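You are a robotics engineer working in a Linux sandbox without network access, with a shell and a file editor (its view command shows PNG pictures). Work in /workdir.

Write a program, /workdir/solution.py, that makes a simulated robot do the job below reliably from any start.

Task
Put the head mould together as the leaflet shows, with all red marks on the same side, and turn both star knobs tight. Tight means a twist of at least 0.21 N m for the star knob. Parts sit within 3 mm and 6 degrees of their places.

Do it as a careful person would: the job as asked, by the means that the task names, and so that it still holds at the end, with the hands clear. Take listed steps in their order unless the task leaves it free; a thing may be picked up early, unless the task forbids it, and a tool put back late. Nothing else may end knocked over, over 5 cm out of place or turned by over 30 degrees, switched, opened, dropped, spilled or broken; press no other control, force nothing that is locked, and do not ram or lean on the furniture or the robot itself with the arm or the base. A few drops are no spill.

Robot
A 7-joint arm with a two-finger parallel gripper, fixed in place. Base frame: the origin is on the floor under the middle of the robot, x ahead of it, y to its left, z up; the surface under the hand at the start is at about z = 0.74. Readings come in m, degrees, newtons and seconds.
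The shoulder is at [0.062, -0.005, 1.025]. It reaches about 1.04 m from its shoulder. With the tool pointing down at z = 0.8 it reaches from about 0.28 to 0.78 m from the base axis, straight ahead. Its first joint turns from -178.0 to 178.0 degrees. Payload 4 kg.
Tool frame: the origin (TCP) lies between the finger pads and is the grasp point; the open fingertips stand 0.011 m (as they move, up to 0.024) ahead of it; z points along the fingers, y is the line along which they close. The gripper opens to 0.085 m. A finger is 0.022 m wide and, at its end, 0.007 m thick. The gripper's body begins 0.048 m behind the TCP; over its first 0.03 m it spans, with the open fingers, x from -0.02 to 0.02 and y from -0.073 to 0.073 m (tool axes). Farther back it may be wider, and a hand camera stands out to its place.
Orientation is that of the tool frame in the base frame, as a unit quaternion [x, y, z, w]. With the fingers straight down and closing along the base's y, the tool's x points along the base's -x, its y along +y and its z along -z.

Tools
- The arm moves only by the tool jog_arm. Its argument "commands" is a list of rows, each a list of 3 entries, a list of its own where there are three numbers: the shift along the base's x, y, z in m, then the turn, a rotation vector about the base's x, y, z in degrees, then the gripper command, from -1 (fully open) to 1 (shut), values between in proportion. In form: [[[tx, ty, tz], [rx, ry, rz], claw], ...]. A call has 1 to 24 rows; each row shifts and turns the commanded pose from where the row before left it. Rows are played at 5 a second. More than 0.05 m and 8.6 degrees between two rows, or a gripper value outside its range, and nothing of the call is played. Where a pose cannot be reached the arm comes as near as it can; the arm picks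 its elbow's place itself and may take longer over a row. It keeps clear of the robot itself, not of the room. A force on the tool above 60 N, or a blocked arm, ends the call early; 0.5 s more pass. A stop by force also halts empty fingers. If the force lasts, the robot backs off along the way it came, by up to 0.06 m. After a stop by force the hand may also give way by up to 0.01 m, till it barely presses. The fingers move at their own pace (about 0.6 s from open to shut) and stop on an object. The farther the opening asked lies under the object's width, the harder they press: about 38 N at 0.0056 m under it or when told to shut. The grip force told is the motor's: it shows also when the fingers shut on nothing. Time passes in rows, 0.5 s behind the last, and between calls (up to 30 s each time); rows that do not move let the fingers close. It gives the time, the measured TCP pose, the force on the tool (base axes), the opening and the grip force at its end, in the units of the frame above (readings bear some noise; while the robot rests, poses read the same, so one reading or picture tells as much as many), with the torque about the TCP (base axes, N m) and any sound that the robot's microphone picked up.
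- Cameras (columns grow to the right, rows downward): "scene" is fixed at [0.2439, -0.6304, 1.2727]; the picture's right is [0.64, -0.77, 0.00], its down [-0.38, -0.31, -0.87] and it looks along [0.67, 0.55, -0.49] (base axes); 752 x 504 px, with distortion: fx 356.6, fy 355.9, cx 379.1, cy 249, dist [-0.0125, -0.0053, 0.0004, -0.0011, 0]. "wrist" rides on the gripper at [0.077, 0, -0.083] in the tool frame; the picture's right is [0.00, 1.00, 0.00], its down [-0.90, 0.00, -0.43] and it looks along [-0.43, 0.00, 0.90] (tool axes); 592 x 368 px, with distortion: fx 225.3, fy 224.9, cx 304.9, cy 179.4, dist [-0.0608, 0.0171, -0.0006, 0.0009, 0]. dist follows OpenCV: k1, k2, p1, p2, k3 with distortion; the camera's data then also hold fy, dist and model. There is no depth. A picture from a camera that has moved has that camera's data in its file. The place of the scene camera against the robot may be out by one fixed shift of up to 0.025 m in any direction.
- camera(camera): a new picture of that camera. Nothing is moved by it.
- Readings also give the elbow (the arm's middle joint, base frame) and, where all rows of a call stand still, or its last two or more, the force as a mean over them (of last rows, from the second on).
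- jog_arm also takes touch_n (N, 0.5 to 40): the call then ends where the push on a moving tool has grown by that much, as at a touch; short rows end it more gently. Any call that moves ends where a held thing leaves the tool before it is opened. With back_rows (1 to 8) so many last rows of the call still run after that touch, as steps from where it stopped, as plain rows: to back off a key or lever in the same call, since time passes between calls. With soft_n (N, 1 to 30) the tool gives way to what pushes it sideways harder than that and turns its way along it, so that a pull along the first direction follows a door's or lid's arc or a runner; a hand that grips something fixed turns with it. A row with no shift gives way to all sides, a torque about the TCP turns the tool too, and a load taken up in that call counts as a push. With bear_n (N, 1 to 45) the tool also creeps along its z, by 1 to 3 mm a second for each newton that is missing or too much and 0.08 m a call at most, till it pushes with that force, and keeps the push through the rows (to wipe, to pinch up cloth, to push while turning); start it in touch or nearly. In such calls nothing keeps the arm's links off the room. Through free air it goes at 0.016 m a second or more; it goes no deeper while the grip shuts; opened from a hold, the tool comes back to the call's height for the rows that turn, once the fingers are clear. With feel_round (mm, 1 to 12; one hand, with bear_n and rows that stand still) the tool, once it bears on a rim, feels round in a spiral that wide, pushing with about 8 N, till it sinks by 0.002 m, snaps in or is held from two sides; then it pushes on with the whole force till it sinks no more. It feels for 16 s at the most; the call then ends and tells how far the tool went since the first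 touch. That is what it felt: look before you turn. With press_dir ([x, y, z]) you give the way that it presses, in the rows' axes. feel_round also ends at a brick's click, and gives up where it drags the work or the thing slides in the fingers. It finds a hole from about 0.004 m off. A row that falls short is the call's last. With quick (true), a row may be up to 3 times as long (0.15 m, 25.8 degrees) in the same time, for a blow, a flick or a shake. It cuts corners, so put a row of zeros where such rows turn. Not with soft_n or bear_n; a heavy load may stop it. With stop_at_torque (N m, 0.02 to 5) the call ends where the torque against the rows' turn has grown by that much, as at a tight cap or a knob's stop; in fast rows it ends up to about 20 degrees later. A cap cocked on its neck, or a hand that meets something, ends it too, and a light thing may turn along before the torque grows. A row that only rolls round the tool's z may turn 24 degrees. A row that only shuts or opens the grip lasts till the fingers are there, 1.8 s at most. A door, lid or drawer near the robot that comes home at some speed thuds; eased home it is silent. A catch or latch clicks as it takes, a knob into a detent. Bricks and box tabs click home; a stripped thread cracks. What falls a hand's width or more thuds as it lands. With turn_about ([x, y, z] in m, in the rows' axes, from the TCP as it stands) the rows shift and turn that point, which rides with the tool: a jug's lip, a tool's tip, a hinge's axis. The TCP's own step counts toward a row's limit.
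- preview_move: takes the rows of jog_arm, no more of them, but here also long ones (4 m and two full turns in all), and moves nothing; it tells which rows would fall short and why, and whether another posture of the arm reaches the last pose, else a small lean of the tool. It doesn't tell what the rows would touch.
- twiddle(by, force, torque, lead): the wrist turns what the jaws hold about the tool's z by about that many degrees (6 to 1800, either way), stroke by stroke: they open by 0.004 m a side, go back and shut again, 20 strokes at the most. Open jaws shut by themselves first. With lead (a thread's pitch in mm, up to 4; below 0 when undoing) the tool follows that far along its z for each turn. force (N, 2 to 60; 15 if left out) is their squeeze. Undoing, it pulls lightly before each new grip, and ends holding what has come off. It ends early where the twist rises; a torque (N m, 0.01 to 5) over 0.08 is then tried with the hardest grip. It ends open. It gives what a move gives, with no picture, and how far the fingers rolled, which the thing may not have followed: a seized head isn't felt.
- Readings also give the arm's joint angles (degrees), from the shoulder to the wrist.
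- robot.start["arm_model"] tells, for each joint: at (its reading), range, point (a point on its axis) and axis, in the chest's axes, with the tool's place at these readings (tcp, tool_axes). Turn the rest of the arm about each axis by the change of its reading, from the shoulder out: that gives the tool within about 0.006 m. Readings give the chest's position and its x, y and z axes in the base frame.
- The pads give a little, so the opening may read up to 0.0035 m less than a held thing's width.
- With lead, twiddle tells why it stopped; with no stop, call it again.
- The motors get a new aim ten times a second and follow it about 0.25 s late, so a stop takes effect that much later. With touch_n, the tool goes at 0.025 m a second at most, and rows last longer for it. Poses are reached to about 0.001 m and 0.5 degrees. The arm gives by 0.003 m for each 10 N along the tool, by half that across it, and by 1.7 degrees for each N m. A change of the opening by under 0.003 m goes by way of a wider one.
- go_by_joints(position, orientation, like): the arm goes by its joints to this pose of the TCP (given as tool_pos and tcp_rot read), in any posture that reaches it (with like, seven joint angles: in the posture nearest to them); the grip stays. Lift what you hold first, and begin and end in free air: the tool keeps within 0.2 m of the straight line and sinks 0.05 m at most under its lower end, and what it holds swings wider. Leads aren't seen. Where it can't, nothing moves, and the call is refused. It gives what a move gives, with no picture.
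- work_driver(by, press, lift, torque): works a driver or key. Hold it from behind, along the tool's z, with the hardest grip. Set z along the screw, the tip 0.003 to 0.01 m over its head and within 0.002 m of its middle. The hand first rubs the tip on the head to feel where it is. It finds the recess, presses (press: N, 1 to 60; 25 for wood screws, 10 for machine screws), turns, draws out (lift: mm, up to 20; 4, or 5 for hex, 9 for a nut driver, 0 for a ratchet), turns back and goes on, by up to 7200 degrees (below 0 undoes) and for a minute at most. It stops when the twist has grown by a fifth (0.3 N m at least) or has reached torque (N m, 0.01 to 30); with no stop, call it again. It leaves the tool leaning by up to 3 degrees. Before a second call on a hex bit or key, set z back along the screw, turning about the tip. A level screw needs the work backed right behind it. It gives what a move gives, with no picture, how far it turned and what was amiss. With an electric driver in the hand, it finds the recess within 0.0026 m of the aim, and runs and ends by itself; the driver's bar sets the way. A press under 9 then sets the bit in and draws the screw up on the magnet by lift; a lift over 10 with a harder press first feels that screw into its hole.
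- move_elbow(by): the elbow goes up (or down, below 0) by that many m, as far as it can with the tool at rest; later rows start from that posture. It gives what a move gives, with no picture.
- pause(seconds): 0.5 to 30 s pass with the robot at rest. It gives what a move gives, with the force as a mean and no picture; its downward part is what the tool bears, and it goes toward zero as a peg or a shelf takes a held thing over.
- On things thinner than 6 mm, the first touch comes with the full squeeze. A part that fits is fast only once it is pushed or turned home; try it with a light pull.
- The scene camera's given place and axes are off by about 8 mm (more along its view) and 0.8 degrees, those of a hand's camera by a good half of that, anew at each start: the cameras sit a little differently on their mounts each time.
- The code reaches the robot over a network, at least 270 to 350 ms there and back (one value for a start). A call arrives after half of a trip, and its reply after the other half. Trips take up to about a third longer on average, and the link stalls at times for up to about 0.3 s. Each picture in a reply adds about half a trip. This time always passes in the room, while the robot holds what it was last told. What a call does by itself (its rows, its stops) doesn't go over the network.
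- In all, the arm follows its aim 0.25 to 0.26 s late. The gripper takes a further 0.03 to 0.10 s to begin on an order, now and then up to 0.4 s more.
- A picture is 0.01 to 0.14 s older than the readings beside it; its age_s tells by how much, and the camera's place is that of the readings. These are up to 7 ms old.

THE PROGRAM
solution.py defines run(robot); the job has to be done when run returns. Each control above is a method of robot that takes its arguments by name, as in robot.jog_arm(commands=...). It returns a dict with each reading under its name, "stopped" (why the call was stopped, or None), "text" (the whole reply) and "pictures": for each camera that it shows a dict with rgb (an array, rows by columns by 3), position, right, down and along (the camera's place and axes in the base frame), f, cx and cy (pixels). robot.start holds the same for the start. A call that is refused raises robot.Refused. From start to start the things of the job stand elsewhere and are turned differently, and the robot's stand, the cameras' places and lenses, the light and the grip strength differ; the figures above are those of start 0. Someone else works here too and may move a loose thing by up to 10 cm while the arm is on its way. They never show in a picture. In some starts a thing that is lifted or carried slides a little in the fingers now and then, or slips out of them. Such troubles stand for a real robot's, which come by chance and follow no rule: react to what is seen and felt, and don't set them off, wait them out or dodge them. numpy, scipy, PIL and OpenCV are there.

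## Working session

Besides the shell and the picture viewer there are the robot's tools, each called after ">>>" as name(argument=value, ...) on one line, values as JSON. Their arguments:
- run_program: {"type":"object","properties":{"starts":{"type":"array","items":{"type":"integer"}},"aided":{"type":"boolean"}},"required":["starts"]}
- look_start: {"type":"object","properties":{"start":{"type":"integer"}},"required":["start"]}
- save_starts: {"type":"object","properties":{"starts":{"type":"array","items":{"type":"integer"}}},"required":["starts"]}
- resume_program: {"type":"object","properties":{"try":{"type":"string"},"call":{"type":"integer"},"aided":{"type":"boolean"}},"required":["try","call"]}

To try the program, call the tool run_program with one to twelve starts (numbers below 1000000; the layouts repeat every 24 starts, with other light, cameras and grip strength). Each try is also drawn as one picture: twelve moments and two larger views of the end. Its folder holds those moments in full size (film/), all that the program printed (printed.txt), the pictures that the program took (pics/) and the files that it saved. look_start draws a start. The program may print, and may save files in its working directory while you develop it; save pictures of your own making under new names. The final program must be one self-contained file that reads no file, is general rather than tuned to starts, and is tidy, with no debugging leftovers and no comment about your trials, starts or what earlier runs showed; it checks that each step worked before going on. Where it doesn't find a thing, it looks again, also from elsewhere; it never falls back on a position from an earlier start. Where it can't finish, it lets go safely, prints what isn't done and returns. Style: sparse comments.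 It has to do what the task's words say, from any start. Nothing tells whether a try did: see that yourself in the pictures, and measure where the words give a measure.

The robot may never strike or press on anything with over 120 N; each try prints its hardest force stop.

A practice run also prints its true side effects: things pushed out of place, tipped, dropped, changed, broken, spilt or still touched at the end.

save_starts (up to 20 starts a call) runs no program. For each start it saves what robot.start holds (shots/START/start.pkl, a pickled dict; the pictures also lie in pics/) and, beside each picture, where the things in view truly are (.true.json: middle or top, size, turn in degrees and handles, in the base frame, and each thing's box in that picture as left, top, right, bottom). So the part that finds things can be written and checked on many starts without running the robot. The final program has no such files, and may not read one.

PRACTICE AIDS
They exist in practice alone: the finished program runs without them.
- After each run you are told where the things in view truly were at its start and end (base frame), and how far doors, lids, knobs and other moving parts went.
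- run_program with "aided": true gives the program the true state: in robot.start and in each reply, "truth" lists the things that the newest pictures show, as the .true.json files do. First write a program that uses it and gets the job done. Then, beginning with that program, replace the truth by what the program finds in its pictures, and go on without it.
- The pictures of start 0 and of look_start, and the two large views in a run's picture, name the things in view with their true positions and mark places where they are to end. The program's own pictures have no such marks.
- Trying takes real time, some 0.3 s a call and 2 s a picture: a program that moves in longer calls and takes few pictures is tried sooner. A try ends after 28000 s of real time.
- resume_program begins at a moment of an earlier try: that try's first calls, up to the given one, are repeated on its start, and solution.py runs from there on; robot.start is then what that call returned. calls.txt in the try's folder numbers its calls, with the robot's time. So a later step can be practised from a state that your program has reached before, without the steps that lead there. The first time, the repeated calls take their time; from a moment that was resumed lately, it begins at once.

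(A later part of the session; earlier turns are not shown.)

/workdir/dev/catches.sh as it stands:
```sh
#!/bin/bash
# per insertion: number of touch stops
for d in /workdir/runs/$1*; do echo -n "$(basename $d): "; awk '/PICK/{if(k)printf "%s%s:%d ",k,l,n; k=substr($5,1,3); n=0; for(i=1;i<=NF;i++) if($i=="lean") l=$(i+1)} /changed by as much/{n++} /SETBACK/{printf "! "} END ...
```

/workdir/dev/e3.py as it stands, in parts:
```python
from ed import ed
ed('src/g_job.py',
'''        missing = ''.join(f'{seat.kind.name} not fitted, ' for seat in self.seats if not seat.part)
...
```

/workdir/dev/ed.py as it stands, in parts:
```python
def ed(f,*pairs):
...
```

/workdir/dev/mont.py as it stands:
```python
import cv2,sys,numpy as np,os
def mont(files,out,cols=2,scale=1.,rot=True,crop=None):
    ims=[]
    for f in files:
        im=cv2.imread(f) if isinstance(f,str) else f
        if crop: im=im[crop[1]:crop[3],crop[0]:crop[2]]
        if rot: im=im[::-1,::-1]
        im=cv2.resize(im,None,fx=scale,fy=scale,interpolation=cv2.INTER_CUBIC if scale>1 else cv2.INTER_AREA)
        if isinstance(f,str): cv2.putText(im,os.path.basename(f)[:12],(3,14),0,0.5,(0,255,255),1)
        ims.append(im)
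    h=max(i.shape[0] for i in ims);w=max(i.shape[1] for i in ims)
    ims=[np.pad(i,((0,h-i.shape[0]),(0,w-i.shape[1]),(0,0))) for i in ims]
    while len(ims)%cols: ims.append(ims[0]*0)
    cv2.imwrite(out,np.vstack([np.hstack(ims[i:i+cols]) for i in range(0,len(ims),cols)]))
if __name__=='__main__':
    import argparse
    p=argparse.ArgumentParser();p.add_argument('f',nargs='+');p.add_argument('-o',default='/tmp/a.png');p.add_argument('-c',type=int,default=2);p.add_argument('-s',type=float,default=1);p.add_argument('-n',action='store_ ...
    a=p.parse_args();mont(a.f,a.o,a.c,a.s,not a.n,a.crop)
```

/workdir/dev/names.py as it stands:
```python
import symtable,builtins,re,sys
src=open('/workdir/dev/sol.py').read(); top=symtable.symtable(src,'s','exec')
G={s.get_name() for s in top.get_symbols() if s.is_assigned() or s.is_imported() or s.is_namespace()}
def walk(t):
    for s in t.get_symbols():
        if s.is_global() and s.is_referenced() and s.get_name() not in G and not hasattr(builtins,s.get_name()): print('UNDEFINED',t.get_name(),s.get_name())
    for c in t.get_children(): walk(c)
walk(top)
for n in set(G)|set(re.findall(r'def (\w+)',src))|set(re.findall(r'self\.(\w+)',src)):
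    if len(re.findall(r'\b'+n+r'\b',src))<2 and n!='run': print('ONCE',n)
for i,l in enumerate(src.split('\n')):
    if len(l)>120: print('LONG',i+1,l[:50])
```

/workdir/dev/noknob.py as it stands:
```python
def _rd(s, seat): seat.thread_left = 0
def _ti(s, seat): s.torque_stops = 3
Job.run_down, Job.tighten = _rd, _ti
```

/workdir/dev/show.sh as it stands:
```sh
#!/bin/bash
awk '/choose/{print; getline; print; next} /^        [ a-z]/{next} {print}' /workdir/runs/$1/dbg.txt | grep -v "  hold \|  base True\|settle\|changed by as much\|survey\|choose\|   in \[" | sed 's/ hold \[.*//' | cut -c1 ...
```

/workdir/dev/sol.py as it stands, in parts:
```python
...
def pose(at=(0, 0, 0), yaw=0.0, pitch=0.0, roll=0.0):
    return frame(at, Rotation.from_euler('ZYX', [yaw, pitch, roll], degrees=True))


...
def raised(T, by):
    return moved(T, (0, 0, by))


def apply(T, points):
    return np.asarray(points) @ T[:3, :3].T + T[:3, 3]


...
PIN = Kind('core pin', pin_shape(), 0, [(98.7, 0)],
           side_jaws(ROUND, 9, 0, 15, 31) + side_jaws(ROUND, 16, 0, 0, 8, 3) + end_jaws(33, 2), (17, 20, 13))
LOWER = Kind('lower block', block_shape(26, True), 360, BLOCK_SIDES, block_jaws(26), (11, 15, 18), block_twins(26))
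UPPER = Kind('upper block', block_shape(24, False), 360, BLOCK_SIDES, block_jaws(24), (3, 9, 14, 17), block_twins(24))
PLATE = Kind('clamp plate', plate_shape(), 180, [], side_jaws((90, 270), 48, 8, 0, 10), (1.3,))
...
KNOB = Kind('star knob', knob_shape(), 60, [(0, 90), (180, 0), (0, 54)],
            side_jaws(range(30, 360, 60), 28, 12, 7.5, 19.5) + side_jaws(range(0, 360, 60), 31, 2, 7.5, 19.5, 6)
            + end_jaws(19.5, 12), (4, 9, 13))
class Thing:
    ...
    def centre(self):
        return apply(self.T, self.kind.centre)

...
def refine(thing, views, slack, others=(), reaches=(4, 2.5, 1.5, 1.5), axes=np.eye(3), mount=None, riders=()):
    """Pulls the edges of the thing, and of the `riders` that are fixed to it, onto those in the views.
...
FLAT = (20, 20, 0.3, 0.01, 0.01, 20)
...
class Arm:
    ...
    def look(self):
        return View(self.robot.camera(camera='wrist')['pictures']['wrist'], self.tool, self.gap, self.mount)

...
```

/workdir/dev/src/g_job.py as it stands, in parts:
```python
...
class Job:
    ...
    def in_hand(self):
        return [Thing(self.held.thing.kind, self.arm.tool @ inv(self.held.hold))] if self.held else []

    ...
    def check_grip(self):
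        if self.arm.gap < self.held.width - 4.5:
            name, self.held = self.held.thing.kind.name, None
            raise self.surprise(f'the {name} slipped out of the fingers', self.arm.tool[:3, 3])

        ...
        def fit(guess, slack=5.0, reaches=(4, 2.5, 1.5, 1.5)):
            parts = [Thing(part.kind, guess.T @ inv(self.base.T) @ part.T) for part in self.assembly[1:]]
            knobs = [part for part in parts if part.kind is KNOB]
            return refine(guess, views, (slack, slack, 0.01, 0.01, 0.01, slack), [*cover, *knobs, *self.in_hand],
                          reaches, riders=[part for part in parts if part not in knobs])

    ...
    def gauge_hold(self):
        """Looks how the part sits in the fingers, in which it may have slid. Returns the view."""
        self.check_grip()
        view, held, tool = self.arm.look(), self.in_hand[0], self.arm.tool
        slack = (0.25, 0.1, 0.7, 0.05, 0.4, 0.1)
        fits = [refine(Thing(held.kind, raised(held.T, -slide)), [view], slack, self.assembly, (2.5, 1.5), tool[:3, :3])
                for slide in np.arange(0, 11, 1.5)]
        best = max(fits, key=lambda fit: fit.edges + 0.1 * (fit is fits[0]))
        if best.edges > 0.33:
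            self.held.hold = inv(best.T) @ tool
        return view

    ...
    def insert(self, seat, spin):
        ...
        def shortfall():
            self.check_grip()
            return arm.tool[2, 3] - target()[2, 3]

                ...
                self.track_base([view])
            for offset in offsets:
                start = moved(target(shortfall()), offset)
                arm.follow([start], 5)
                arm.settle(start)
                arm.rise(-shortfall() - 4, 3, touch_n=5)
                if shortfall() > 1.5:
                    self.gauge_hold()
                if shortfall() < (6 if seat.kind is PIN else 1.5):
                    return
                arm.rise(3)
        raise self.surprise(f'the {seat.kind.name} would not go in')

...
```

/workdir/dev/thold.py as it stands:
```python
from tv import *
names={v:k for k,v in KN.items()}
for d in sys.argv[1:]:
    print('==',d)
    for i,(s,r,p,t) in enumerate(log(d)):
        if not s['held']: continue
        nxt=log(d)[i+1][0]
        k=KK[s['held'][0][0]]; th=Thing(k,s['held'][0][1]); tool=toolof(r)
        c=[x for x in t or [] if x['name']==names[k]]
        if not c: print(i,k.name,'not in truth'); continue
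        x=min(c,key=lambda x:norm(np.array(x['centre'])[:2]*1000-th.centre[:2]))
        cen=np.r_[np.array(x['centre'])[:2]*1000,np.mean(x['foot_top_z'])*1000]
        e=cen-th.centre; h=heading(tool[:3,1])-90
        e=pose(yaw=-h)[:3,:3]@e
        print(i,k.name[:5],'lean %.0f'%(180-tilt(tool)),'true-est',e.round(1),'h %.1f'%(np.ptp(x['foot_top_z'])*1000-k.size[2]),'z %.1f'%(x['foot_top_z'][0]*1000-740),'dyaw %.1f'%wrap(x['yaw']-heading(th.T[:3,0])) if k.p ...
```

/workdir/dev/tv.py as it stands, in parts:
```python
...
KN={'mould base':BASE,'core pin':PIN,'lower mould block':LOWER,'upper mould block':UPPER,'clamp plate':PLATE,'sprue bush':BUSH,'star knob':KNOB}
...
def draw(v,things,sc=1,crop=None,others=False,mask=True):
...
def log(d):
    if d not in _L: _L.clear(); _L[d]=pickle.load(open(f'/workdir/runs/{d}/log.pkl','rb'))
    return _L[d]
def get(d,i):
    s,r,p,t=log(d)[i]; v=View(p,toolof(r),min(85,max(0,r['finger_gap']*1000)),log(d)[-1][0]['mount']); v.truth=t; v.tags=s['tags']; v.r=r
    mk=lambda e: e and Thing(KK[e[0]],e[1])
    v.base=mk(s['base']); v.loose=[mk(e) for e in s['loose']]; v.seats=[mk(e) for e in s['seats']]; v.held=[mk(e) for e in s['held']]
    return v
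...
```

View /tmp/a.png

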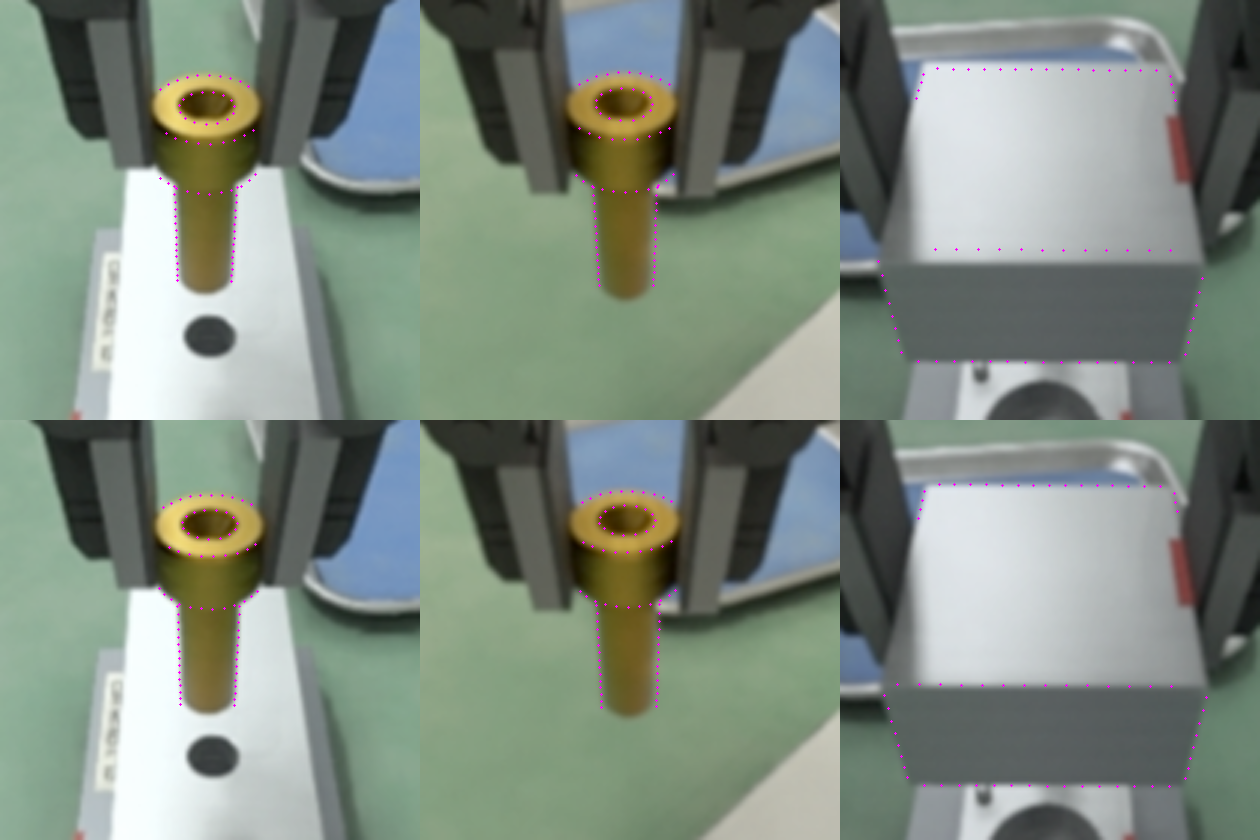

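```bash
cd /workdir/dev; cat > e4.py <<'E'
from ed import ed
ed('src/g_job.py',
('''        """Looks how the part sits in the fingers, in which it may have slid. Returns the view."""''','''        if best.edges > 0.33:
            self.held.hold'''),
'''        """Looks how the part sits in the fingers, in which it may have slid or tipped. Returns the view."""
        self.check_grip()
        view, held, tool = self.arm.look(), self.in_hand[0], self.arm.tool

        def best_fit(slack, reaches):
            fits = [refine(Thing(held.kind, raised(held.T, -slide)), [view], slack, self.assembly, reaches, tool[:3, :3])
                    for slide in np.arange(0, 11, 1.5)]
            return max(fits, key=lambda fit: fit.edges + 0.1 * (fit is fits[0]))

        best = best_fit((0.25, 0.1, 0.7, 0.05, 0.4, 0.1), (2.5, 1.5))
        if held.kind in (LOWER, UPPER, PLATE):
            tipped = best_fit((0.6, 0.1, 1, 0.05, 2.5, 0.1), (2.5, 1.5, 1.5))
            best = tipped if tipped.edges > max(0.55, best.edges + 0.12) else best
''',
'''                if shortfall() < (6 if seat.kind is PIN else 1.5):''','''                if shortfall() < {PIN: 6, KNOB: 1.5}.get(seat.kind, 2.5):''')
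E
cat ed.py; cp src/g_job.py /tmp/g.bak; python3 e4.py; diff /tmp/g.bak src/g_job.py; python3 build.py dbg.py noknob.py; ./py names.py
```

```text
def ed(f,*pairs):
    p=f'/workdir/dev/{f}'; s=open(p).read()
    for a,b in zip(pairs[::2],pairs[1::2]):
        if isinstance(a,tuple):
            i=s.index(a[0]); j=s.index(a[1],i) if a[1] else len(s); s=s[:i]+b+s[j:]
        else:
            assert a in s,(f,a); s=s.replace(a,b)
    open(p,'w').write(s)
364c364
<         """Looks how the part sits in the fingers, in which it may have slid. Returns the view."""
---
>         """Looks how the part sits in the fingers, in which it may have slid or tipped. Returns the view."""
367,370c367,376
<         slack = (0.25, 0.1, 0.7, 0.05, 0.4, 0.1)
<         fits = [refine(Thing(held.kind, raised(held.T, -slide)), [view], slack, self.assembly, (2.5, 1.5), tool[:3, :3])
<                 for slide in np.arange(0, 11, 1.5)]
<         best = max(fits, key=lambda fit: fit.edges + 0.1 * (fit is fits[0]))
---
> 
>         def best_fit(slack, reaches):
>             fits = [refine(Thing(held.kind, raised(held.T, -slide)), [view], slack, self.assembly, reaches, tool[:3, :3])
>                     for slide in np.arange(0, 11, 1.5)]
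>             return max(fits, key=lambda fit: fit.edges + 0.1 * (fit is fits[0]))
> 
>         best = best_fit((0.25, 0.1, 0.7, 0.05, 0.4, 0.1), (2.5, 1.5))
>         if held.kind in (LOWER, UPPER, PLATE):
>             tipped = best_fit((0.6, 0.1, 1, 0.05, 2.5, 0.1), (2.5, 1.5, 1.5))
>             best = tipped if tipped.edges > max(0.55, best.edges + 0.12) else best
432c438
<                 if shortfall() < (6 if seat.kind is PIN else 1.5):
---
>                 if shortfall() < {PIN: 6, KNOB: 1.5}.get(seat.kind, 2.5):
LONG 1481             fits = [refine(Thing(held.kind, raised
```

```bash
cd /workdir/dev; cat > e5.py <<'E'
from ed import ed
ed('src/g_job.py',
'''            fits = [refine(Thing(held.kind, raised(held.T, -slide)), [view], slack, self.assembly, reaches, tool[:3, :3])
                    for slide in np.arange(0, 11, 1.5)]
''','''            guesses = [Thing(held.kind, raised(held.T, -slide)) for slide in np.arange(0, 11, 1.5)]
            fits = [refine(guess, [view], slack, self.assembly, reaches, tool[:3, :3]) for guess in guesses]
''')
E
python3 e5.py; python3 build.py dbg.py noknob.py; ./py names.py
```

```text
(no output)
```

>>> run_program(starts=[244,246,249,250,252,253], aided=true)

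```text
start 244: the program ran to its end; ended at 804 s after 486 calls; force stops 0; side effects: none; picture: runs/026_start244/film.png
truly, at the start (base frame, m): mould base middle [0.443, 0.002, 0.785], turned 162.0 degrees; core pin middle [0.586, -0.069, 0.756], turned -124.0 degrees; lower mould block middle [0.533, 0.255, 0.76], turned -86.0 degrees; upper mould block middle [0.76, 0.152, 0.752], turned 48.0 degrees; core pin middle [0.472, -0.418, 0.756], turned 157.0 degrees; lower mould block middle [0.551, 0.173, 0.76], turned -70.0 degrees; upper mould block middle [0.756, -0.145, 0.752], turned 98.0 degrees; clamp plate middle [0.665, -0.024, 0.745], turned -73.0 degrees; sprue bush middle [0.447, -0.158, 0.763], turned -61.0 degrees; star knob middle [0.604, -0.23, 0.754], turned -172.0 degrees; star knob middle [0.761, -0.298, 0.75], turned -178.0 degrees; block tray middle [0.581, 0.222, 0.748], turned -78.0 degrees
truly, at the end (base frame, m): mould base middle [0.443, 0.002, 0.785], turned 162.0 degrees; lower mould block middle [0.412, 0.013, 0.774], turned 162.0 degrees; upper mould block middle [0.475, -0.009, 0.796], turned 161.0 degrees; lower mould block middle [0.475, -0.009, 0.774], turned 162.0 degrees; upper mould block middle [0.412, 0.013, 0.796], turned 162.0 degrees; clamp plate middle [0.444, 0.002, 0.813], turned -18.0 degrees; sprue bush middle [0.444, 0.002, 0.805], turned 68.0 degrees; star knob middle [0.513, -0.021, 0.835], turned -49.0 degrees; star knob middle [0.374, 0.025, 0.835], turned -93.0 degrees; block tray middle [0.581, 0.222, 0.748], turned -78.0 degrees; pin tray middle [0.597, -0.286, 0.748], turned -84.0 degrees
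Setback: the upper block is not where it was.
The mould is together and tight.

start 246: the program ran to its end; ended at 1445 s after 693 calls; force stops 0; side effects: none; picture: runs/026_start246/film.png
truly, at the start (base frame, m): mould base middle [0.535, 0.084, 0.785], turned -142.0 degrees; core pin middle [0.738, -0.026, 0.756], turned 93.0 degrees; lower mould block middle [0.521, 0.379, 0.76], turned -88.0 degrees; upper mould block middle [0.816, 0.181, 0.752], turned -109.0 degrees; core pin middle [0.836, 0.033, 0.756], turned 115.0 degrees; lower mould block middle [0.535, 0.297, 0.76], turned -72.0 degrees; upper mould block middle [0.634, 0.328, 0.756], turned -81.0 degrees; clamp plate middle [0.731, 0.113, 0.745], turned -99.0 degrees; sprue bush middle [0.672, -0.024, 0.763], turned 21.0 degrees; star knob middle [0.451, -0.044, 0.75], turned -138.0 degrees; star knob middle [0.565, -0.045, 0.75], turned 40.0 degrees; block tray middle [0.567, 0.345, 0.748], turned -80.0 degrees
truly, at the end (base frame, m): mould base middle [0.535, 0.084, 0.785], turned -142.0 degrees; lower mould block middle [0.509, 0.064, 0.774], turned -142.0 degrees; upper mould block middle [0.51, 0.064, 0.796], turned -142.0 degrees; lower mould block middle [0.561, 0.105, 0.774], turned -142.0 degrees; upper mould block middle [0.561, 0.105, 0.796], turned -142.0 degrees; clamp plate middle [0.544, 0.091, 0.836], turned 29.0 degrees; sprue bush middle [0.672, -0.024, 0.763], turned 21.0 degrees; star knob middle [0.451, -0.044, 0.75], turned -138.0 degrees; star knob middle [0.565, -0.045, 0.75], turned 40.0 degrees; block tray middle [0.567, 0.345, 0.748], turned -80.0 degrees; pin tray middle [0.66, -0.2, 0.748], turned -90.0 degrees; drilled block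 middle [0.8, -0.11, 0.75], turned -90.0 degrees
Setback: the lower block slipped out of the fingers.
Setback: the upper block slipped out of the fingers.
Setback: the clamp plate slipped out of the fingers.
Setback: the mould base is not where it was.
Setback: the mould base is not where it was.
Setback: the mould base is not where it was.
Setback: the mould base is not where it was.
Setback: the mould base is not where it was.
Setback: the mould base is not where it was.
Setback: the mould base is not where it was.
Not done: 1 x clamp plate not fitted, 1 x sprue bush not fitted, 2 x star knob not fitted, star knobs not tight.

start 249: the program ran to its end; ended at 637 s after 391 calls; force stops 0; side effects: none; picture: runs/026_start249/film.png
truly, at the start (base frame, m): mould base middle [0.541, 0.053, 0.785], turned 162.0 degrees; core pin middle [0.614, -0.08, 0.756], turned -16.0 degrees; lower mould block middle [0.462, 0.194, 0.756], turned -102.0 degrees; upper mould block middle [0.754, 0.179, 0.752], turned -61.0 degrees; core pin middle [0.773, 0.008, 0.756], turned -120.0 degrees; lower mould block middle [0.577, 0.297, 0.76], turned -82.0 degrees; upper mould block middle [0.594, 0.393, 0.756], turned -34.0 degrees; clamp plate middle [0.691, 0.022, 0.745], turned -96.0 degrees; sprue bush middle [0.455, -0.084, 0.763], turned -75.0 degrees; star knob middle [0.485, -0.188, 0.754], turned 112.0 degrees; star knob middle [0.505, -0.278, 0.754], turned -154.0 degrees; block tray middle [0.617, 0.34, 0.748], turned -90.0 degrees
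truly, at the end (base frame, m): mould base middle [0.541, 0.053, 0.785], turned 162.0 degrees; lower mould block middle [0.573, 0.043, 0.774], turned 162.0 degrees; upper mould block middle [0.51, 0.063, 0.796], turned 162.0 degrees; lower mould block middle [0.51, 0.063, 0.774], turned 162.0 degrees; upper mould block middle [0.573, 0.042, 0.796], turned 162.0 degrees; clamp plate middle [0.542, 0.053, 0.813], turned 162.0 degrees; sprue bush middle [0.542, 0.053, 0.805], turned 159.0 degrees; star knob middle [0.472, 0.076, 0.835], turned -93.0 degrees; star knob middle [0.611, 0.031, 0.835], turned 177.0 degrees; block tray middle [0.617, 0.34, 0.748], turned -90.0 degrees; pin tray middle [0.553, -0.232, 0.748], turned -75.0 degrees; drilled block middle [0.75, -0.11, 0.75], turned -90.0 degrees; leaflet middle [0.91, 0.091, 0.873], turned -91.0 degrees
The mould is together and tight.

start 250: the program ran to its end; ended at 584 s after 344 calls; force stops 0; side effects: none; picture: runs/026_start250/film.png
truly, at the start (base frame, m): mould base middle [0.507, 0.059, 0.785], turned 16.0 degrees; core pin middle [0.732, -0.059, 0.756], turned 66.0 degrees; lower mould block middle [0.58, 0.297, 0.76], turned -98.0 degrees; upper mould block middle [0.756, 0.302, 0.752], turned 178.0 degrees; core pin middle [0.542, -0.077, 0.756], turned -60.0 degrees; lower mould block middle [0.58, 0.213, 0.76], turned -82.0 degrees; upper mould block middle [0.407, 0.172, 0.752], turned 96.0 degrees; clamp plate middle [0.672, 0.024, 0.745], turned -85.0 degrees; sprue bush middle [0.734, 0.008, 0.763], turned 8.0 degrees; star knob middle [0.688, -0.123, 0.75], turned 5.0 degrees; star knob middle [0.78, -0.304, 0.75], turned 143.0 degrees; block tray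 middle [0.62, 0.255, 0.748], turned -90.0 degrees
truly, at the end (base frame, m): mould base middle [0.507, 0.059, 0.785], turned 16.0 degrees; lower mould block middle [0.539, 0.068, 0.774], turned 16.0 degrees; upper mould block middle [0.539, 0.068, 0.796], turned 16.0 degrees; lower mould block middle [0.476, 0.049, 0.774], turned 16.0 degrees; upper mould block middle [0.476, 0.049, 0.796], turned 16.0 degrees; clamp plate middle [0.507, 0.059, 0.813], turned 16.0 degrees; sprue bush middle [0.507, 0.059, 0.805], turned 73.0 degrees; star knob middle [0.437, 0.038, 0.835], turned 92.0 degrees; star knob middle [0.577, 0.08, 0.835], turned 123.0 degrees; block tray middle [0.62, 0.255, 0.748], turned -90.0 degrees; leaflet middle [0.903, 0.035, 0.873], turned -89.0 degrees; pin tray middle [0.61, -0.25, 0.748], turned -90.0 degrees
The mould is together and tight.

start 252: the program ran to its end; ended at 876 s after 385 calls; force stops 0; side effects: none; picture: runs/026_start252/film.png
truly, at the start (base frame, m): mould base middle [0.428, 0.08, 0.785], turned 68.0 degrees; core pin middle [0.895, -0.246, 0.756], turned -135.0 degrees; lower mould block middle [0.63, 0.297, 0.76], turned -98.0 degrees; upper mould block middle [0.791, 0.053, 0.752], turned 124.0 degrees; core pin middle [0.537, -0.296, 0.756], turned 138.0 degrees; lower mould block middle [0.63, 0.213, 0.76], turned -82.0 degrees; upper mould block middle [0.489, 0.235, 0.752], turned 27.0 degrees; clamp plate middle [0.656, -0.012, 0.745], turned -92.0 degrees; sprue bush middle [0.5, -0.196, 0.763], turned 5.0 degrees; star knob middle [0.557, -0.067, 0.75], turned -163.0 degrees; star knob middle [0.769, -0.299, 0.75], turned 64.0 degrees; pin tray middle [0.66, -0.25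, 0.748], turned -90.0 degrees
truly, at the end (base frame, m): mould base middle [0.428, 0.08, 0.785], turned 68.0 degrees; core pin middle [0.897, -0.205, 0.748], turned 173.0 degrees; lower mould block middle [0.63, 0.297, 0.76], turned -98.0 degrees; upper mould block middle [0.791, 0.053, 0.752], turned 124.0 degrees; core pin middle [0.415, 0.05, 0.766], turned -19.0 degrees; lower mould block middle [0.63, 0.213, 0.76], turned -82.0 degrees; upper mould block middle [0.489, 0.235, 0.752], turned 27.0 degrees; clamp plate middle [0.656, -0.012, 0.745], turned -92.0 degrees; sprue bush middle [0.5, -0.196, 0.763], turned 5.0 degrees; star knob middle [0.557, -0.067, 0.75], turned -163.0 degrees; star knob middle [0.769, -0.299, 0.75], turned 64.0 degrees; pin tray middle [0.66, -0.25, 0.748], turned -90.0 degrees; drilled block middle [0.8, -0.16, 0.75], turned -90.0 degrees
Setback: the core pin slipped out of the fingers.
Setback: no core pin was found that the hand can take.
Setback: no core pin was found that the hand can take.
Setback: no core pin was found that the hand can take.
Setback: no core pin was found that the hand can take.
Setback: no core pin was found that the hand can take.
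Setback: no core pin was found that the hand can take.
Setback: no core pin was found that the hand can take.
Not done: 1 x core pin not fitted, 2 x lower block not fitted, 2 x upper block not fitted, 1 x clamp plate not fitted, 1 x sprue bush not fitted, 2 x star knob not fitted, star knobs not tight.

start 253: the program ran to its end; ended at 908 s after 562 calls; force stops 0; side effects: none; picture: runs/026_start253/film.png
truly, at the start (base frame, m): mould base middle [0.62, 0.063, 0.785], turned -94.0 degrees; core pin middle [0.508, -0.121, 0.756], turned -125.0 degrees; lower mould block middle [0.601, 0.333, 0.76], turned -96.0 degrees; upper mould block middle [0.695, 0.26, 0.756], turned -52.0 degrees; core pin middle [0.591, -0.228, 0.76], turned 37.0 degrees; lower mould block middle [0.604, 0.249, 0.76], turned -80.0 degrees; upper mould block middle [0.621, 0.465, 0.752], turned -149.0 degrees; clamp plate middle [0.717, 0.054, 0.745], turned -91.0 degrees; sprue bush middle [0.784, 0.094, 0.763], turned -33.0 degrees; star knob middle [0.478, 0.116, 0.75], turned -67.0 degrees; star knob middle [0.635, -0.066, 0.75], turned -172.0 degrees; pin tray middle [0.66, -0.2, 0.748], turned -90.0 degrees
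truly, at the end (base frame, m): mould base middle [0.62, 0.063, 0.785], turned -94.0 degrees; lower mould block middle [0.618, 0.03, 0.774], turned -94.0 degrees; upper mould block middle [0.617, 0.03, 0.796], turned -94.0 degrees; lower mould block middle [0.622, 0.096, 0.774], turned -94.0 degrees; upper mould block middle [0.622, 0.096, 0.796], turned -94.0 degrees; clamp plate middle [0.62, 0.063, 0.813], turned -94.0 degrees; sprue bush middle [0.62, 0.063, 0.805], turned -106.0 degrees; star knob middle [0.625, 0.136, 0.835], turned 102.0 degrees; star knob middle [0.615, -0.01, 0.835], turned 146.0 degrees; pin tray middle [0.66, -0.2, 0.748], turned -90.0 degrees; drilled block middle [0.8, -0.11, 0.75], turned -90.0 degrees; block tray middle [0.642, 0.292, 0.748], turned -88.0 degrees; leaflet middle [0.969, 0.05, 0.873], turned -90.0 degrees
Setback: the clamp plate would not go in.
The mould is together and tight.
```

```bash
cd /workdir/dev; ./catches.sh 026; grep -v "settle" ../runs/026_start246/dbg.txt | awk '/PICK clamp/{p=1} p' | cut -c1-140 | head -12; echo; ./show.sh 026_start252 | head -12; grep -A12 "survey" ../runs/026_start252/dbg.txt | sed -n 14,28p | grep core; echo; grep -v "settle" ../runs/026_start253/dbg.txt | awk '/PICK clamp/{p=1} p' | cut -c1-160 | sed 's/stopped in row.*as much//' | head -22; ./py thold.py 026_start253 | grep clamp | head -8
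```

```text
026_start244: cor0:1 cor0:1 low0:1 low0:1 ! upp16:0 upp16:2 upp8:1 cla0:1 spr0:0 sta0:1 sta16:4
026_start246: cor8:1 cor16:1 low0:1 ! low0:0 low0:1 upp0:1 ! upp16:0 upp16:1 ! ! ! ! ! ! ! ! cla0:0
026_start249: cor0:1 cor16:1 low0:1 low0:1 upp0:1 upp8:1 cla8:1 spr0:0 sta0:1 sta0:1
026_start250: cor0:1 cor8:1 low0:1 low0:1 upp0:1 upp16:1 cla16:1 spr8:0 sta0:1 sta16:1
026_start252: cor0:1 ! ! ! ! ! ! ! ! cor40:0
026_start253: cor0:1 cor0:1 low0:1 low0:1 upp8:1 upp8:1 ! cla0:15 cla0:1 spr16:0 sta0:1 sta0:1
 656.8   910 #72 PICK clamp [732.  113.5 740.3] y81.3 t0.0 s0.85 e0.89 w48 lean 0 roll -108 open 18 cost 0.9
 682.0   942 #74   picked gap 48.1 hold [-0.2 -0.1 23. ] moved [-0.3 -0.1 -0. ] [9.9, 67.3, 1.9, 43.9, -2.3, 68.8, -107.2]
 688.0   954 #74   stop ['jog'] stopped in row 24: the held thing left the tool; the command [539.6  84.8 875.1] [-0.5, -0.2, -0.1] gap 0.0 
 688.0   954 #74 SETBACK the clamp plate slipped out of the fingers
 757.2  1051 #86   base False [0. 0.] 0.0 0.44
 789.2  1098 #90   base False [0. 0.] 0.0 0.46
 789.2  1098 #90 SETBACK the mould base is not where it was
 865.6  1183 #102   base False [0. 0.] 0.0 0.44
 897.7  1212 #106   base False [0. 0.] 0.0 0.47
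 897.7  1212 #106 SETBACK the mould base is not where it was
 978.2  1303 #119   base False [0. 0.] 0.0 0.44
1010.4  1342 #123   base False [0. 0.] 0.0 0.46

  79.5   139 #13 PICK core  [ 536.5 -296.   740.1] y0.0 t0.0 s0.50 e0.55 w9 lean 0 roll -103 open 18 cost 0.0
 131.5   178 #15   picked gap 9.0
 154.6   208 #18   SEATED core  [414.6  49.  749.9] y68.0 t0.0 s0.60 e0.65 [-0.6  0.4  0. ]
 154.6   219 #18 PICK core  [ 895.3 -245.6  740. ] y0.0 t0.0 s0.39 e0.49 w9 lean 40 roll 40 open 11 cost 7.8
 187.3   237 #20   picked gap 9.0
 189.9   240 #20   stop ['jog'] stopped in row 9: the held thing left the tool; the commande [ 813.  -194.2  860.8] [0.8, 0.8, 0.8] gap 0.2 
 189.9   240 #20 SETBACK the core pin slipped out of the fingers
            core  [577.1 719.  748.4] y-95.6 t97.9 s0.03 e0.22 ev-1 
 258.0   352 #32 SETBACK no core pin was found that the hand can take
            core  [577.5 721.4 749.4] y-85.7 t99.1 s0.04 e0.20 ev-1 
 361.4   475 #47 SETBACK no core pin was found that the hand can take
            core  [762.6 226.5 748. ] y-96.6 t98.7 s0.04 e0.15 ev-2 
 258.0   352 #32 SETBACK no core pin was found that the hand can take
            core  [577.5 721.4 749.4] y-85.7 t99.1 s0.04 e0.20 ev-1 
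            core  [576.6 682.8 747.9] y-88.5 t97.5 s0.03 e0.20 ev-1 

 429.6   529 #43 PICK clamp [716.5  53.5 740. ] y89.1 t0.0 s0.85 e0.87 w48 lean 0 roll -96 open 11 cost 1.4
 450.5   546 #45   picked gap 48.0 hold [ 0.4  0.  22.2] moved [-0.   0.3  0.2] [5.3, 63.6, 1.6, 52.8, -1.5, 63.6, -94.4]
 460.5   558 #46   hold [0. 0. 0.] [0. 0. 0.] 0.24
 460.5   558 #46   base True [ 0.2 -0.7] -0.01 0.71
 465.4   563 #47   hold [0. 0. 0.] [0. 0. 0.] 0.25
 476.4   577 #47   stop ['jog']  a [620.6  62.5 852.4] [-0.5, -0.2, -1.6] gap 48.0 
 476.4   579 #48   hold [0. 0. 0.] [0. 0. 0.] 0.26
 479.2   584 #49   hold [0. 0. 0.] [0. 0. 0.] 0.27
 486.6   596 #49   stop ['jog']  a [620.6  62.6 852.7] [0.5, -1.0, -1.3] gap 48.0 
 486.6   599 #50   hold [0. 0. 0.] [0. 0. 0.] 0.27
 494.4   610 #50   stop ['jog']  a [621.4  62.7 852.7] [-0.1, 0.7, -2.0] gap 48.0 
 494.4   612 #51   hold [0. 0. 0.] [0. 0. 0.] 0.28
 503.6   624 #51   stop ['jog']  a [621.6  63.4 852.4] [-0.7, 0.0, -1.9] gap 48.0 
 503.6   626 #52   hold [0. 0. 0.] [0. 0. 0.] 0.28
 516.4   647 #52   stop ['jog']  a [619.   62.5 852.7] [0.7, 0.2, -2.1] gap 48.0 
 516.4   649 #53   hold [0. 0. 0.] [0. 0. 0.] 0.28
 521.8   658 #53   stop ['jog']  a [619.6  63.3 852.5] [-0.3, 0.9, -1.6] gap 48.0 
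 521.8   660 #54   hold [0. 0. 0.] [0. 0. 0.] 0.29
 534.8   677 #54   stop ['jog']  a [619.4  61.4 851.8] [-0.9, 0.7, -1.9] gap 48.0 
 534.8   678 #55   hold [0. 0. 0.] [0. 0. 0.] 0.27
 547.6   693 #55   stop ['jog']  a [620.7  61.9 851.8] [0.2, 0.8, -0.7] gap 48.0 
 547.6   695 #56   hold [0. 0. 0.] [0. 0. 0.] 0.27
46 clamp lean 0 true-est [-30.   -0.4  -0.5] h 0.0 z 109.0 
47 clamp lean 0 true-est [-30.1  -0.5   0.5] h 0.0 z 96.0 
48 clamp lean 1 true-est [-30.    0.4   0.3] h 3.0 z 89.0 
49 clamp lean 1 true-est [-30.3  -0.3  -0.1] h 2.0 z 97.0 
50 clamp lean 1 true-est [-30.    0.3   0.5] h 2.0 z 90.0 
51 clamp lean 0 true-est [-30.   -0.4  -0. ] h 1.0 z 90.0 
52 clamp lean 0 true-est [-30.2  -0.6   0.8] h 2.0 z 90.0 
53 clamp lean 0 true-est [-30.2  -0.1  -0. ] h 3.0 z 89.0 
```

```bash
cd /workdir/dev; cat > t1.py <<'E'
from tv import *
ims=[]
d='026_start246'; L=log(d)
i0=max(i for i,e in enumerate(L) if 'pick' in e[0]['tags'] or 'insert' in e[0]['tags'])+1; print(i0)
for i in (i0,i0+1,i0+2): v=get(d,i); ims.append(draw(v,[v.base]+[s for s in v.seats if s],1.8,crop=120,others=True,mask=False))
d='026_start252'; L=log(d)
i0=max(i for i,e in enumerate(L) if 'pick' in e[0]['tags'] or 'insert' in e[0]['tags'])+1; print(i0)
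for i in (i0-1,i0,i0+1): v=get(d,i); ims.append(draw(v,[Thing(PIN,pose((897,-215,740)))],1.44,crop=150,mask=False))
mont(ims,'/tmp/a.png',3)
E
./py t1.py
```

```text
75
21
```

View /tmp/a.png

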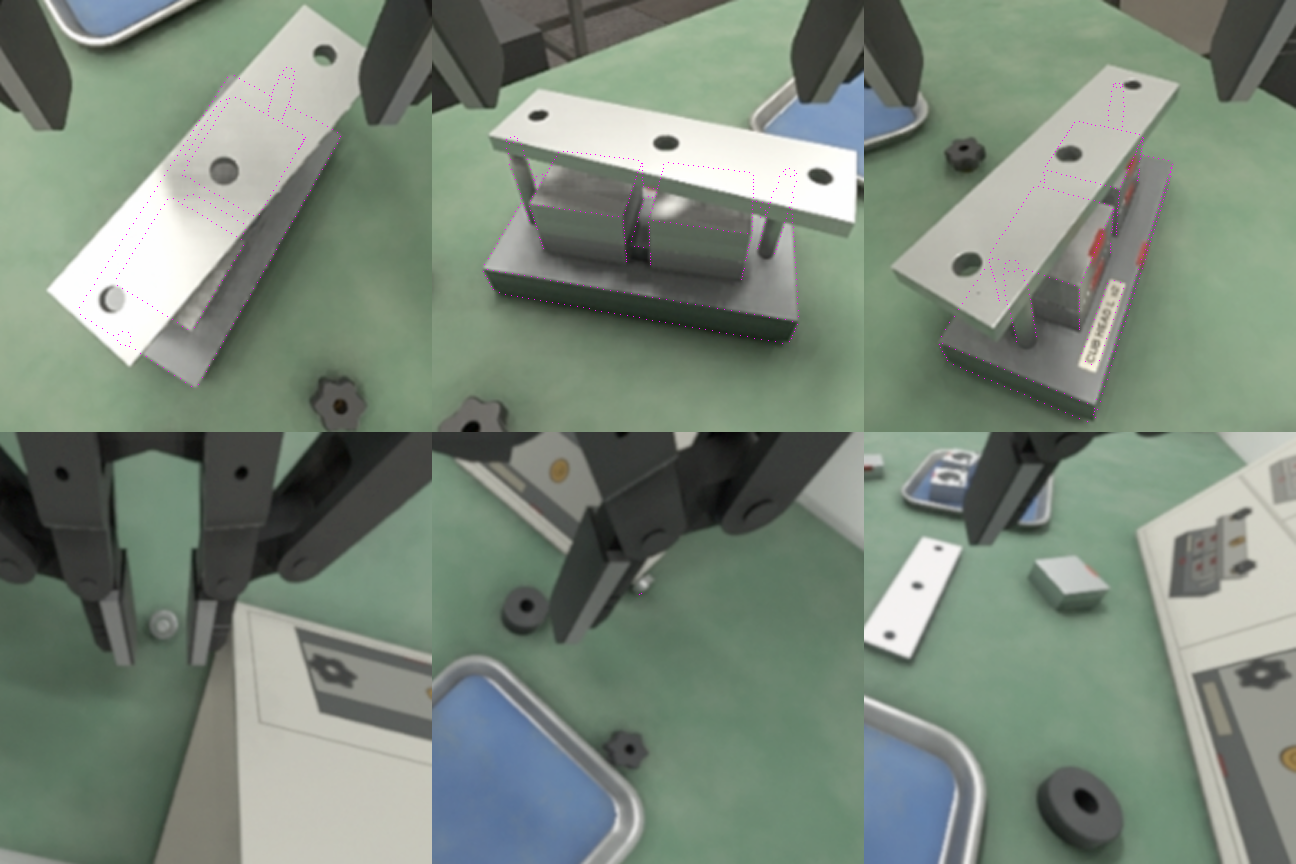

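```bash
cd /workdir/dev; cat > trefit.py <<'E'
from tv import *
names={v:k for k,v in KN.items()}
res=collections.defaultdict(list)
for d in sys.argv[1:]:
    L=log(d)
    for i,(s,r,p,t) in enumerate(L):
        if 'pick' in s['tags'] and 'pick' in L[i-1][0]['tags']:
            v=get(d,i); th=min(v.loose,key=lambda t:norm((t.centre-apply(v.tool,(0,0,20)))[:2]))
            if th.kind.size[0]<40: continue
            oth=[o for o in v.loose+[v.base]+[x for x in v.seats if x] if o is not th]
            f=refine(th,[v],FLAT,oth)
            c=[norm(np.array(x['centre'])[:2]*1000-f.centre[:2]) for x in t or [] if x['name']==names[th.kind]]
            e=min(c,default=999)
            if e>3: print(d,i,th.kind.name,'err %.0f edges %.2f score %.2f'%(e,f.edges,f.score))
            else: res[th.kind.name].append((round(f.score,2),round(f.edges,2)))
for k,r in res.items(): print(k,len(r),[(float(a),float(b)) for a,b in sorted(r)[:7]])
E
(cat /tmp/R; cd ../runs; ls -d 025* 026* 016_start16 016_start21) | tr '\n' ' ' > /tmp/R2; ./py trefit.py $(cat /tmp/R2)
```

```text
016_start21 77 lower block err 54 edges 0.06 score 0.00
016_start21 110 lower block err 7 edges 0.74 score 0.70
016_start21 113 lower block err 6 edges 0.66 score 0.60
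016_start21 116 lower block err 6 edges 0.66 score 0.59
016_start21 119 lower block err 7 edges 0.66 score 0.61
025_start240 77 clamp plate err 56 edges 0.04 score 0.00
025_start243 35 upper block err 52 edges 0.09 score 0.00
025_start245 55 upper block err 75 edges 0.05 score 0.00
025_start260 35 upper block err 69 edges 0.05 score 0.00
026_start244 35 upper block err 64 edges 0.02 score 0.00
lower block 71 [(0.58, 0.6), (0.64, 0.66), (0.65, 0.67), (0.67, 0.7), (0.68, 0.7), (0.69, 0.71), (0.7, 0.72)]
upper block 74 [(0.42, 0.49), (0.58, 0.61), (0.59, 0.62), (0.61, 0.63), (0.63, 0.66), (0.63, 0.67), (0.65, 0.68)]
clamp plate 36 [(0.77, 0.81), (0.81, 0.86), (0.86, 0.88), (0.91, 0.93), (0.91, 0.94), (0.91, 0.94), (0.91, 0.94)]
```

```bash
cd /workdir/dev; wc -l src/*.py; cat src/d_bench.py
```

```text
  158 src/a_geometry.py
  192 src/b_parts.py
  290 src/c_vision.py
  154 src/d_bench.py
  157 src/e_arm.py
  149 src/f_grasps.py
  592 src/g_job.py
 1692 total
# ---------------------------------------------------------------- the bench

CELL, CELLS = 2.0, 720
CHECKERED = np.indices((CELLS, CELLS)).sum(0) % 2 == 0
FLAT = (20, 20, 0.3, 0.01, 0.01, 20)
FREE = (10, 10, 6, 10, 10, 15)


def least_score(kind):
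    return 0.38 if kind.size[0] > 40 else 0.22


def disc(radius):
    size = 2 * round(radius / CELL) + 1
    return cv2.getStructuringElement(cv2.MORPH_ELLIPSE, (size, size))


def depth_inside(mask):
    return CELL * cv2.distanceTransform(mask.astype(np.uint8), cv2.DIST_L2, 5)


class Bench:
    """Maps of the bench from above, put together from many views."""

    def __init__(self, views, base):
        self.views, self.level = views, base.T[2, 3]
        self.origin = base.T[:2, 3] - CELL * CELLS / 2
        self.weights = [self.steep_part(view) for view in views]
        self.busy = [1 - view.colours[..., [TABLE, MAT]].max(2) for view in views]
        self.map_trays()
        self.clutter = np.zeros_like(self.relief)
        self.covered = self.share(self.busy, 9, unseen=1)
        self.girth = depth_inside(cv2.morphologyEx(np.uint8(self.covered > 0.4), cv2.MORPH_CLOSE, disc(8)))
        self.bulky = cv2.morphologyEx(np.uint8(self.covered > 0.8), cv2.MORPH_OPEN, disc(60)) > 0

    def cells(self, points):
        index = np.rint((np.asarray(points)[..., :2] - self.origin) / CELL).astype(int).clip(0, CELLS - 1)
        return index[..., 1], index[..., 0]

    def places(self, mask, heights):
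        return np.c_[self.origin + CELL * np.c_[columns, rows], self.level + heights[mask]]

    def footprint(self, points):
        mask = np.zeros((CELLS, CELLS), np.uint8)
        cv2.fillConvexPoly(mask, cv2.convexHull(np.int32(np.c_[self.cells(points)[::-1]])), 1)
        return mask

    @staticmethod
    def steep_part(view):
        rows, columns = np.indices(view.clear.shape)
        rays = unit(np.dstack([columns, rows, np.ones_like(rows)]) @ (view.T[:3, :3] @ inv(view.K)).T)
        return view.clear * (rays[..., 2] < -0.55)

    def share(self, images, height, unseen=0.0):
        """Mean of the images over the views, on a level plane."""
        plane = np.array([[CELL, 0, self.origin[0]], [0, CELL, self.origin[1]], [0, 0, self.level + height], [0, 0, 1]])
        sums = np.zeros((CELLS, CELLS, 2), np.float32)
        for view, image, weight in zip(self.views, images, self.weights):
            layers = np.dstack([np.float32(image) * weight, weight])
            sums += cv2.warpPerspective(layers, view.K @ inv(view.T)[:3] @ plane, (CELLS, CELLS),
                                        flags=cv2.INTER_LINEAR | cv2.WARP_INVERSE_MAP)
        return (sums[..., 0] + unseen * 1e-3) / (sums[..., 1] + 1e-3)

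    def map_trays(self):
        blue = self.share([view.colours[..., MAT] for view in self.views], 4) > 0.4
        blue = cv2.morphologyEx(np.uint8(blue), cv2.MORPH_OPEN, disc(2))
        count, labels, stats, _ = cv2.connectedComponentsWithStats(cv2.morphologyEx(blue, cv2.MORPH_CLOSE, disc(10)))
        floors = np.zeros((CELLS, CELLS), np.uint8)
        for i in range(1, count):
            if stats[i, cv2.CC_STAT_AREA] * CELL ** 2 > 8000:
                box = cv2.boxPoints(cv2.minAreaRect(np.argwhere(labels == i)[:, ::-1].astype(np.int32)))
                cv2.fillConvexPoly(floors, np.int32(np.rint(box)), 1)
        outside = depth_inside(cv2.morphologyEx(floors, cv2.MORPH_OPEN, disc(14)) == 0)
        self.trays = outside < 16
        self.floor = np.float32(4 * (outside < 8))
        self.relief = np.float32(self.trays * (4 + 12 * ramp(outside, 3, 11)))

    def hides(self, points, eye):
        hidden = np.zeros(len(points), bool)
        for height in (9, 12, 15.5):
            part = (self.level + height - points[:, 2]) / (eye[2] - points[:, 2])
            hidden |= (part > 0) & (self.relief[self.cells(points + part[:, None] * (eye - points))] > height)
        return hidden

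    def heights(self, things):
        heights = np.maximum(self.relief, self.clutter)
        for thing in things:
            for solid in thing.kind.shape.solids():
                points = apply(thing.T, solid)
                heights = np.maximum(heights, self.footprint(points) * np.float32(points[:, 2].max() - self.level))
        return heights

    def level_candidates(self, kind, rests, known):
        """Poses in which the kind may rest on the table or in a tray."""
        free = sum(self.footprint(thing.points) for thing in known) == 0
        for rest in rests:
            narrowest = np.ptp(apply(rest, kind.points), axis=0)[:2].min()
            zone = free & ~self.bulky & (self.girth > max(0, narrowest / 2 - 11)) & (CHECKERED | (narrowest < 22))
            slack = FLAT if tilt(rest) < 1 else (20, 20, 1, 2, 2, 20)
            for guess in search(kind, resting_on(kind, rest, self.places(zone, self.floor)), self.views, 10, [self]):
                thing = refine(guess, self.views, slack, [self], reaches=(3, 2, 1.5))
                if free[self.footprint(thing.points) > 0].mean() > 0.7:
                    yield best_twin(thing, self.views, [self])

    def perched_candidates(self, kind, near, views, known):
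        """Poses in which the kind may lie on other things, or lean on them, near a point."""
        heights = self.heights(known)
        solid, close = cv2.erode(heights, disc(2)).ravel(), cv2.dilate(heights, disc(2)).ravel()
        circle = self.footprint(near + 130 * COMPASS) > 0
        zone = circle & (self.girth > 0) & (CHECKERED | (kind.size[0] < 22))
        cells, places = np.flatnonzero(zone), self.places(zone, 0 * heights)

        def supported(R):
            skin = np.float32(kind.skin @ R.T)
            under = cells + (np.rint(skin[:, :2] / CELL).astype(int) @ (1, CELLS))[:, None]
            lift = (solid[under] - skin[:, 2:]).max(0)
            touching = np.float32(close[under] - skin[:, 2:] > lift - 1 - kind.size.max() ** 0.5 / 4)
            stable = (np.float32(COMPASS[::2] @ skin.T > -2) @ touching).all(0)
            return R, places[stable] + np.outer(lift[stable], (0, 0, 1))

        def fit(guess):
            return refine(guess, views, FREE, [self] + known, reaches=(5, 3.5, 2.5, 1.5, 1.5))

        guesses = [guess for attitude in kind.attitudes()
                   for guess in search(kind, [supported(R) for R in kind.headings(attitude)], views, 4)]
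        best = sorted(map(fit, sorted(guesses, key=lambda guess: guess.score)[-50:]), key=lambda thing: thing.evidence)
        for thing in best[-3:]:
            for nudge in np.random.default_rng(0).normal(0, (2, 2, 2, 6, 6, 6), (20, 6)):
                guess = Thing(kind, thing.T @ pose(kind.centre + nudge[:3], *nudge[3:]) @ pose(-kind.centre))
                thing = max(thing, fit(guess), key=lambda thing: thing.evidence)
            yield best_twin(thing, views, [self] + known)

    def choose(self, wanted, candidates):
        """The best candidates of the wanted kinds that do not overlap."""
        wanted, found, free = list(wanted), [], np.ones((CELLS, CELLS), bool)
        for thing in sorted(candidates, key=lambda thing: -thing.evidence):
            area = self.footprint(thing.points) > 0
            if thing.kind in wanted and thing.score > least_score(thing.kind) and free[area].mean() > 0.7:
                wanted.remove(thing.kind)
                found.append(thing)
                free &= ~area
        return found

    def map_clutter(self, known):
        """Heights of whatever is neither a tray nor a known thing. What was not seen counts too."""
        explained = np.uint8(sum(self.footprint(thing.points) for thing in known) > 0)
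        explained = cv2.dilate(explained, disc(10)) | cv2.dilate(np.uint8(self.trays), disc(6))
        standing = cv2.morphologyEx(np.uint8((self.covered > 0.75) & (explained == 0)), cv2.MORPH_OPEN, disc(4)) > 0
        slope, heights = 20 + 3 * depth_inside(standing), np.zeros(standing.shape, np.float32)
        for height in (25, 40, 60, 100, 160, 280):
            heights[standing] = height
            standing &= self.share(self.busy, height, unseen=1) > 0.75
        self.clutter = np.minimum(heights, slope)
```

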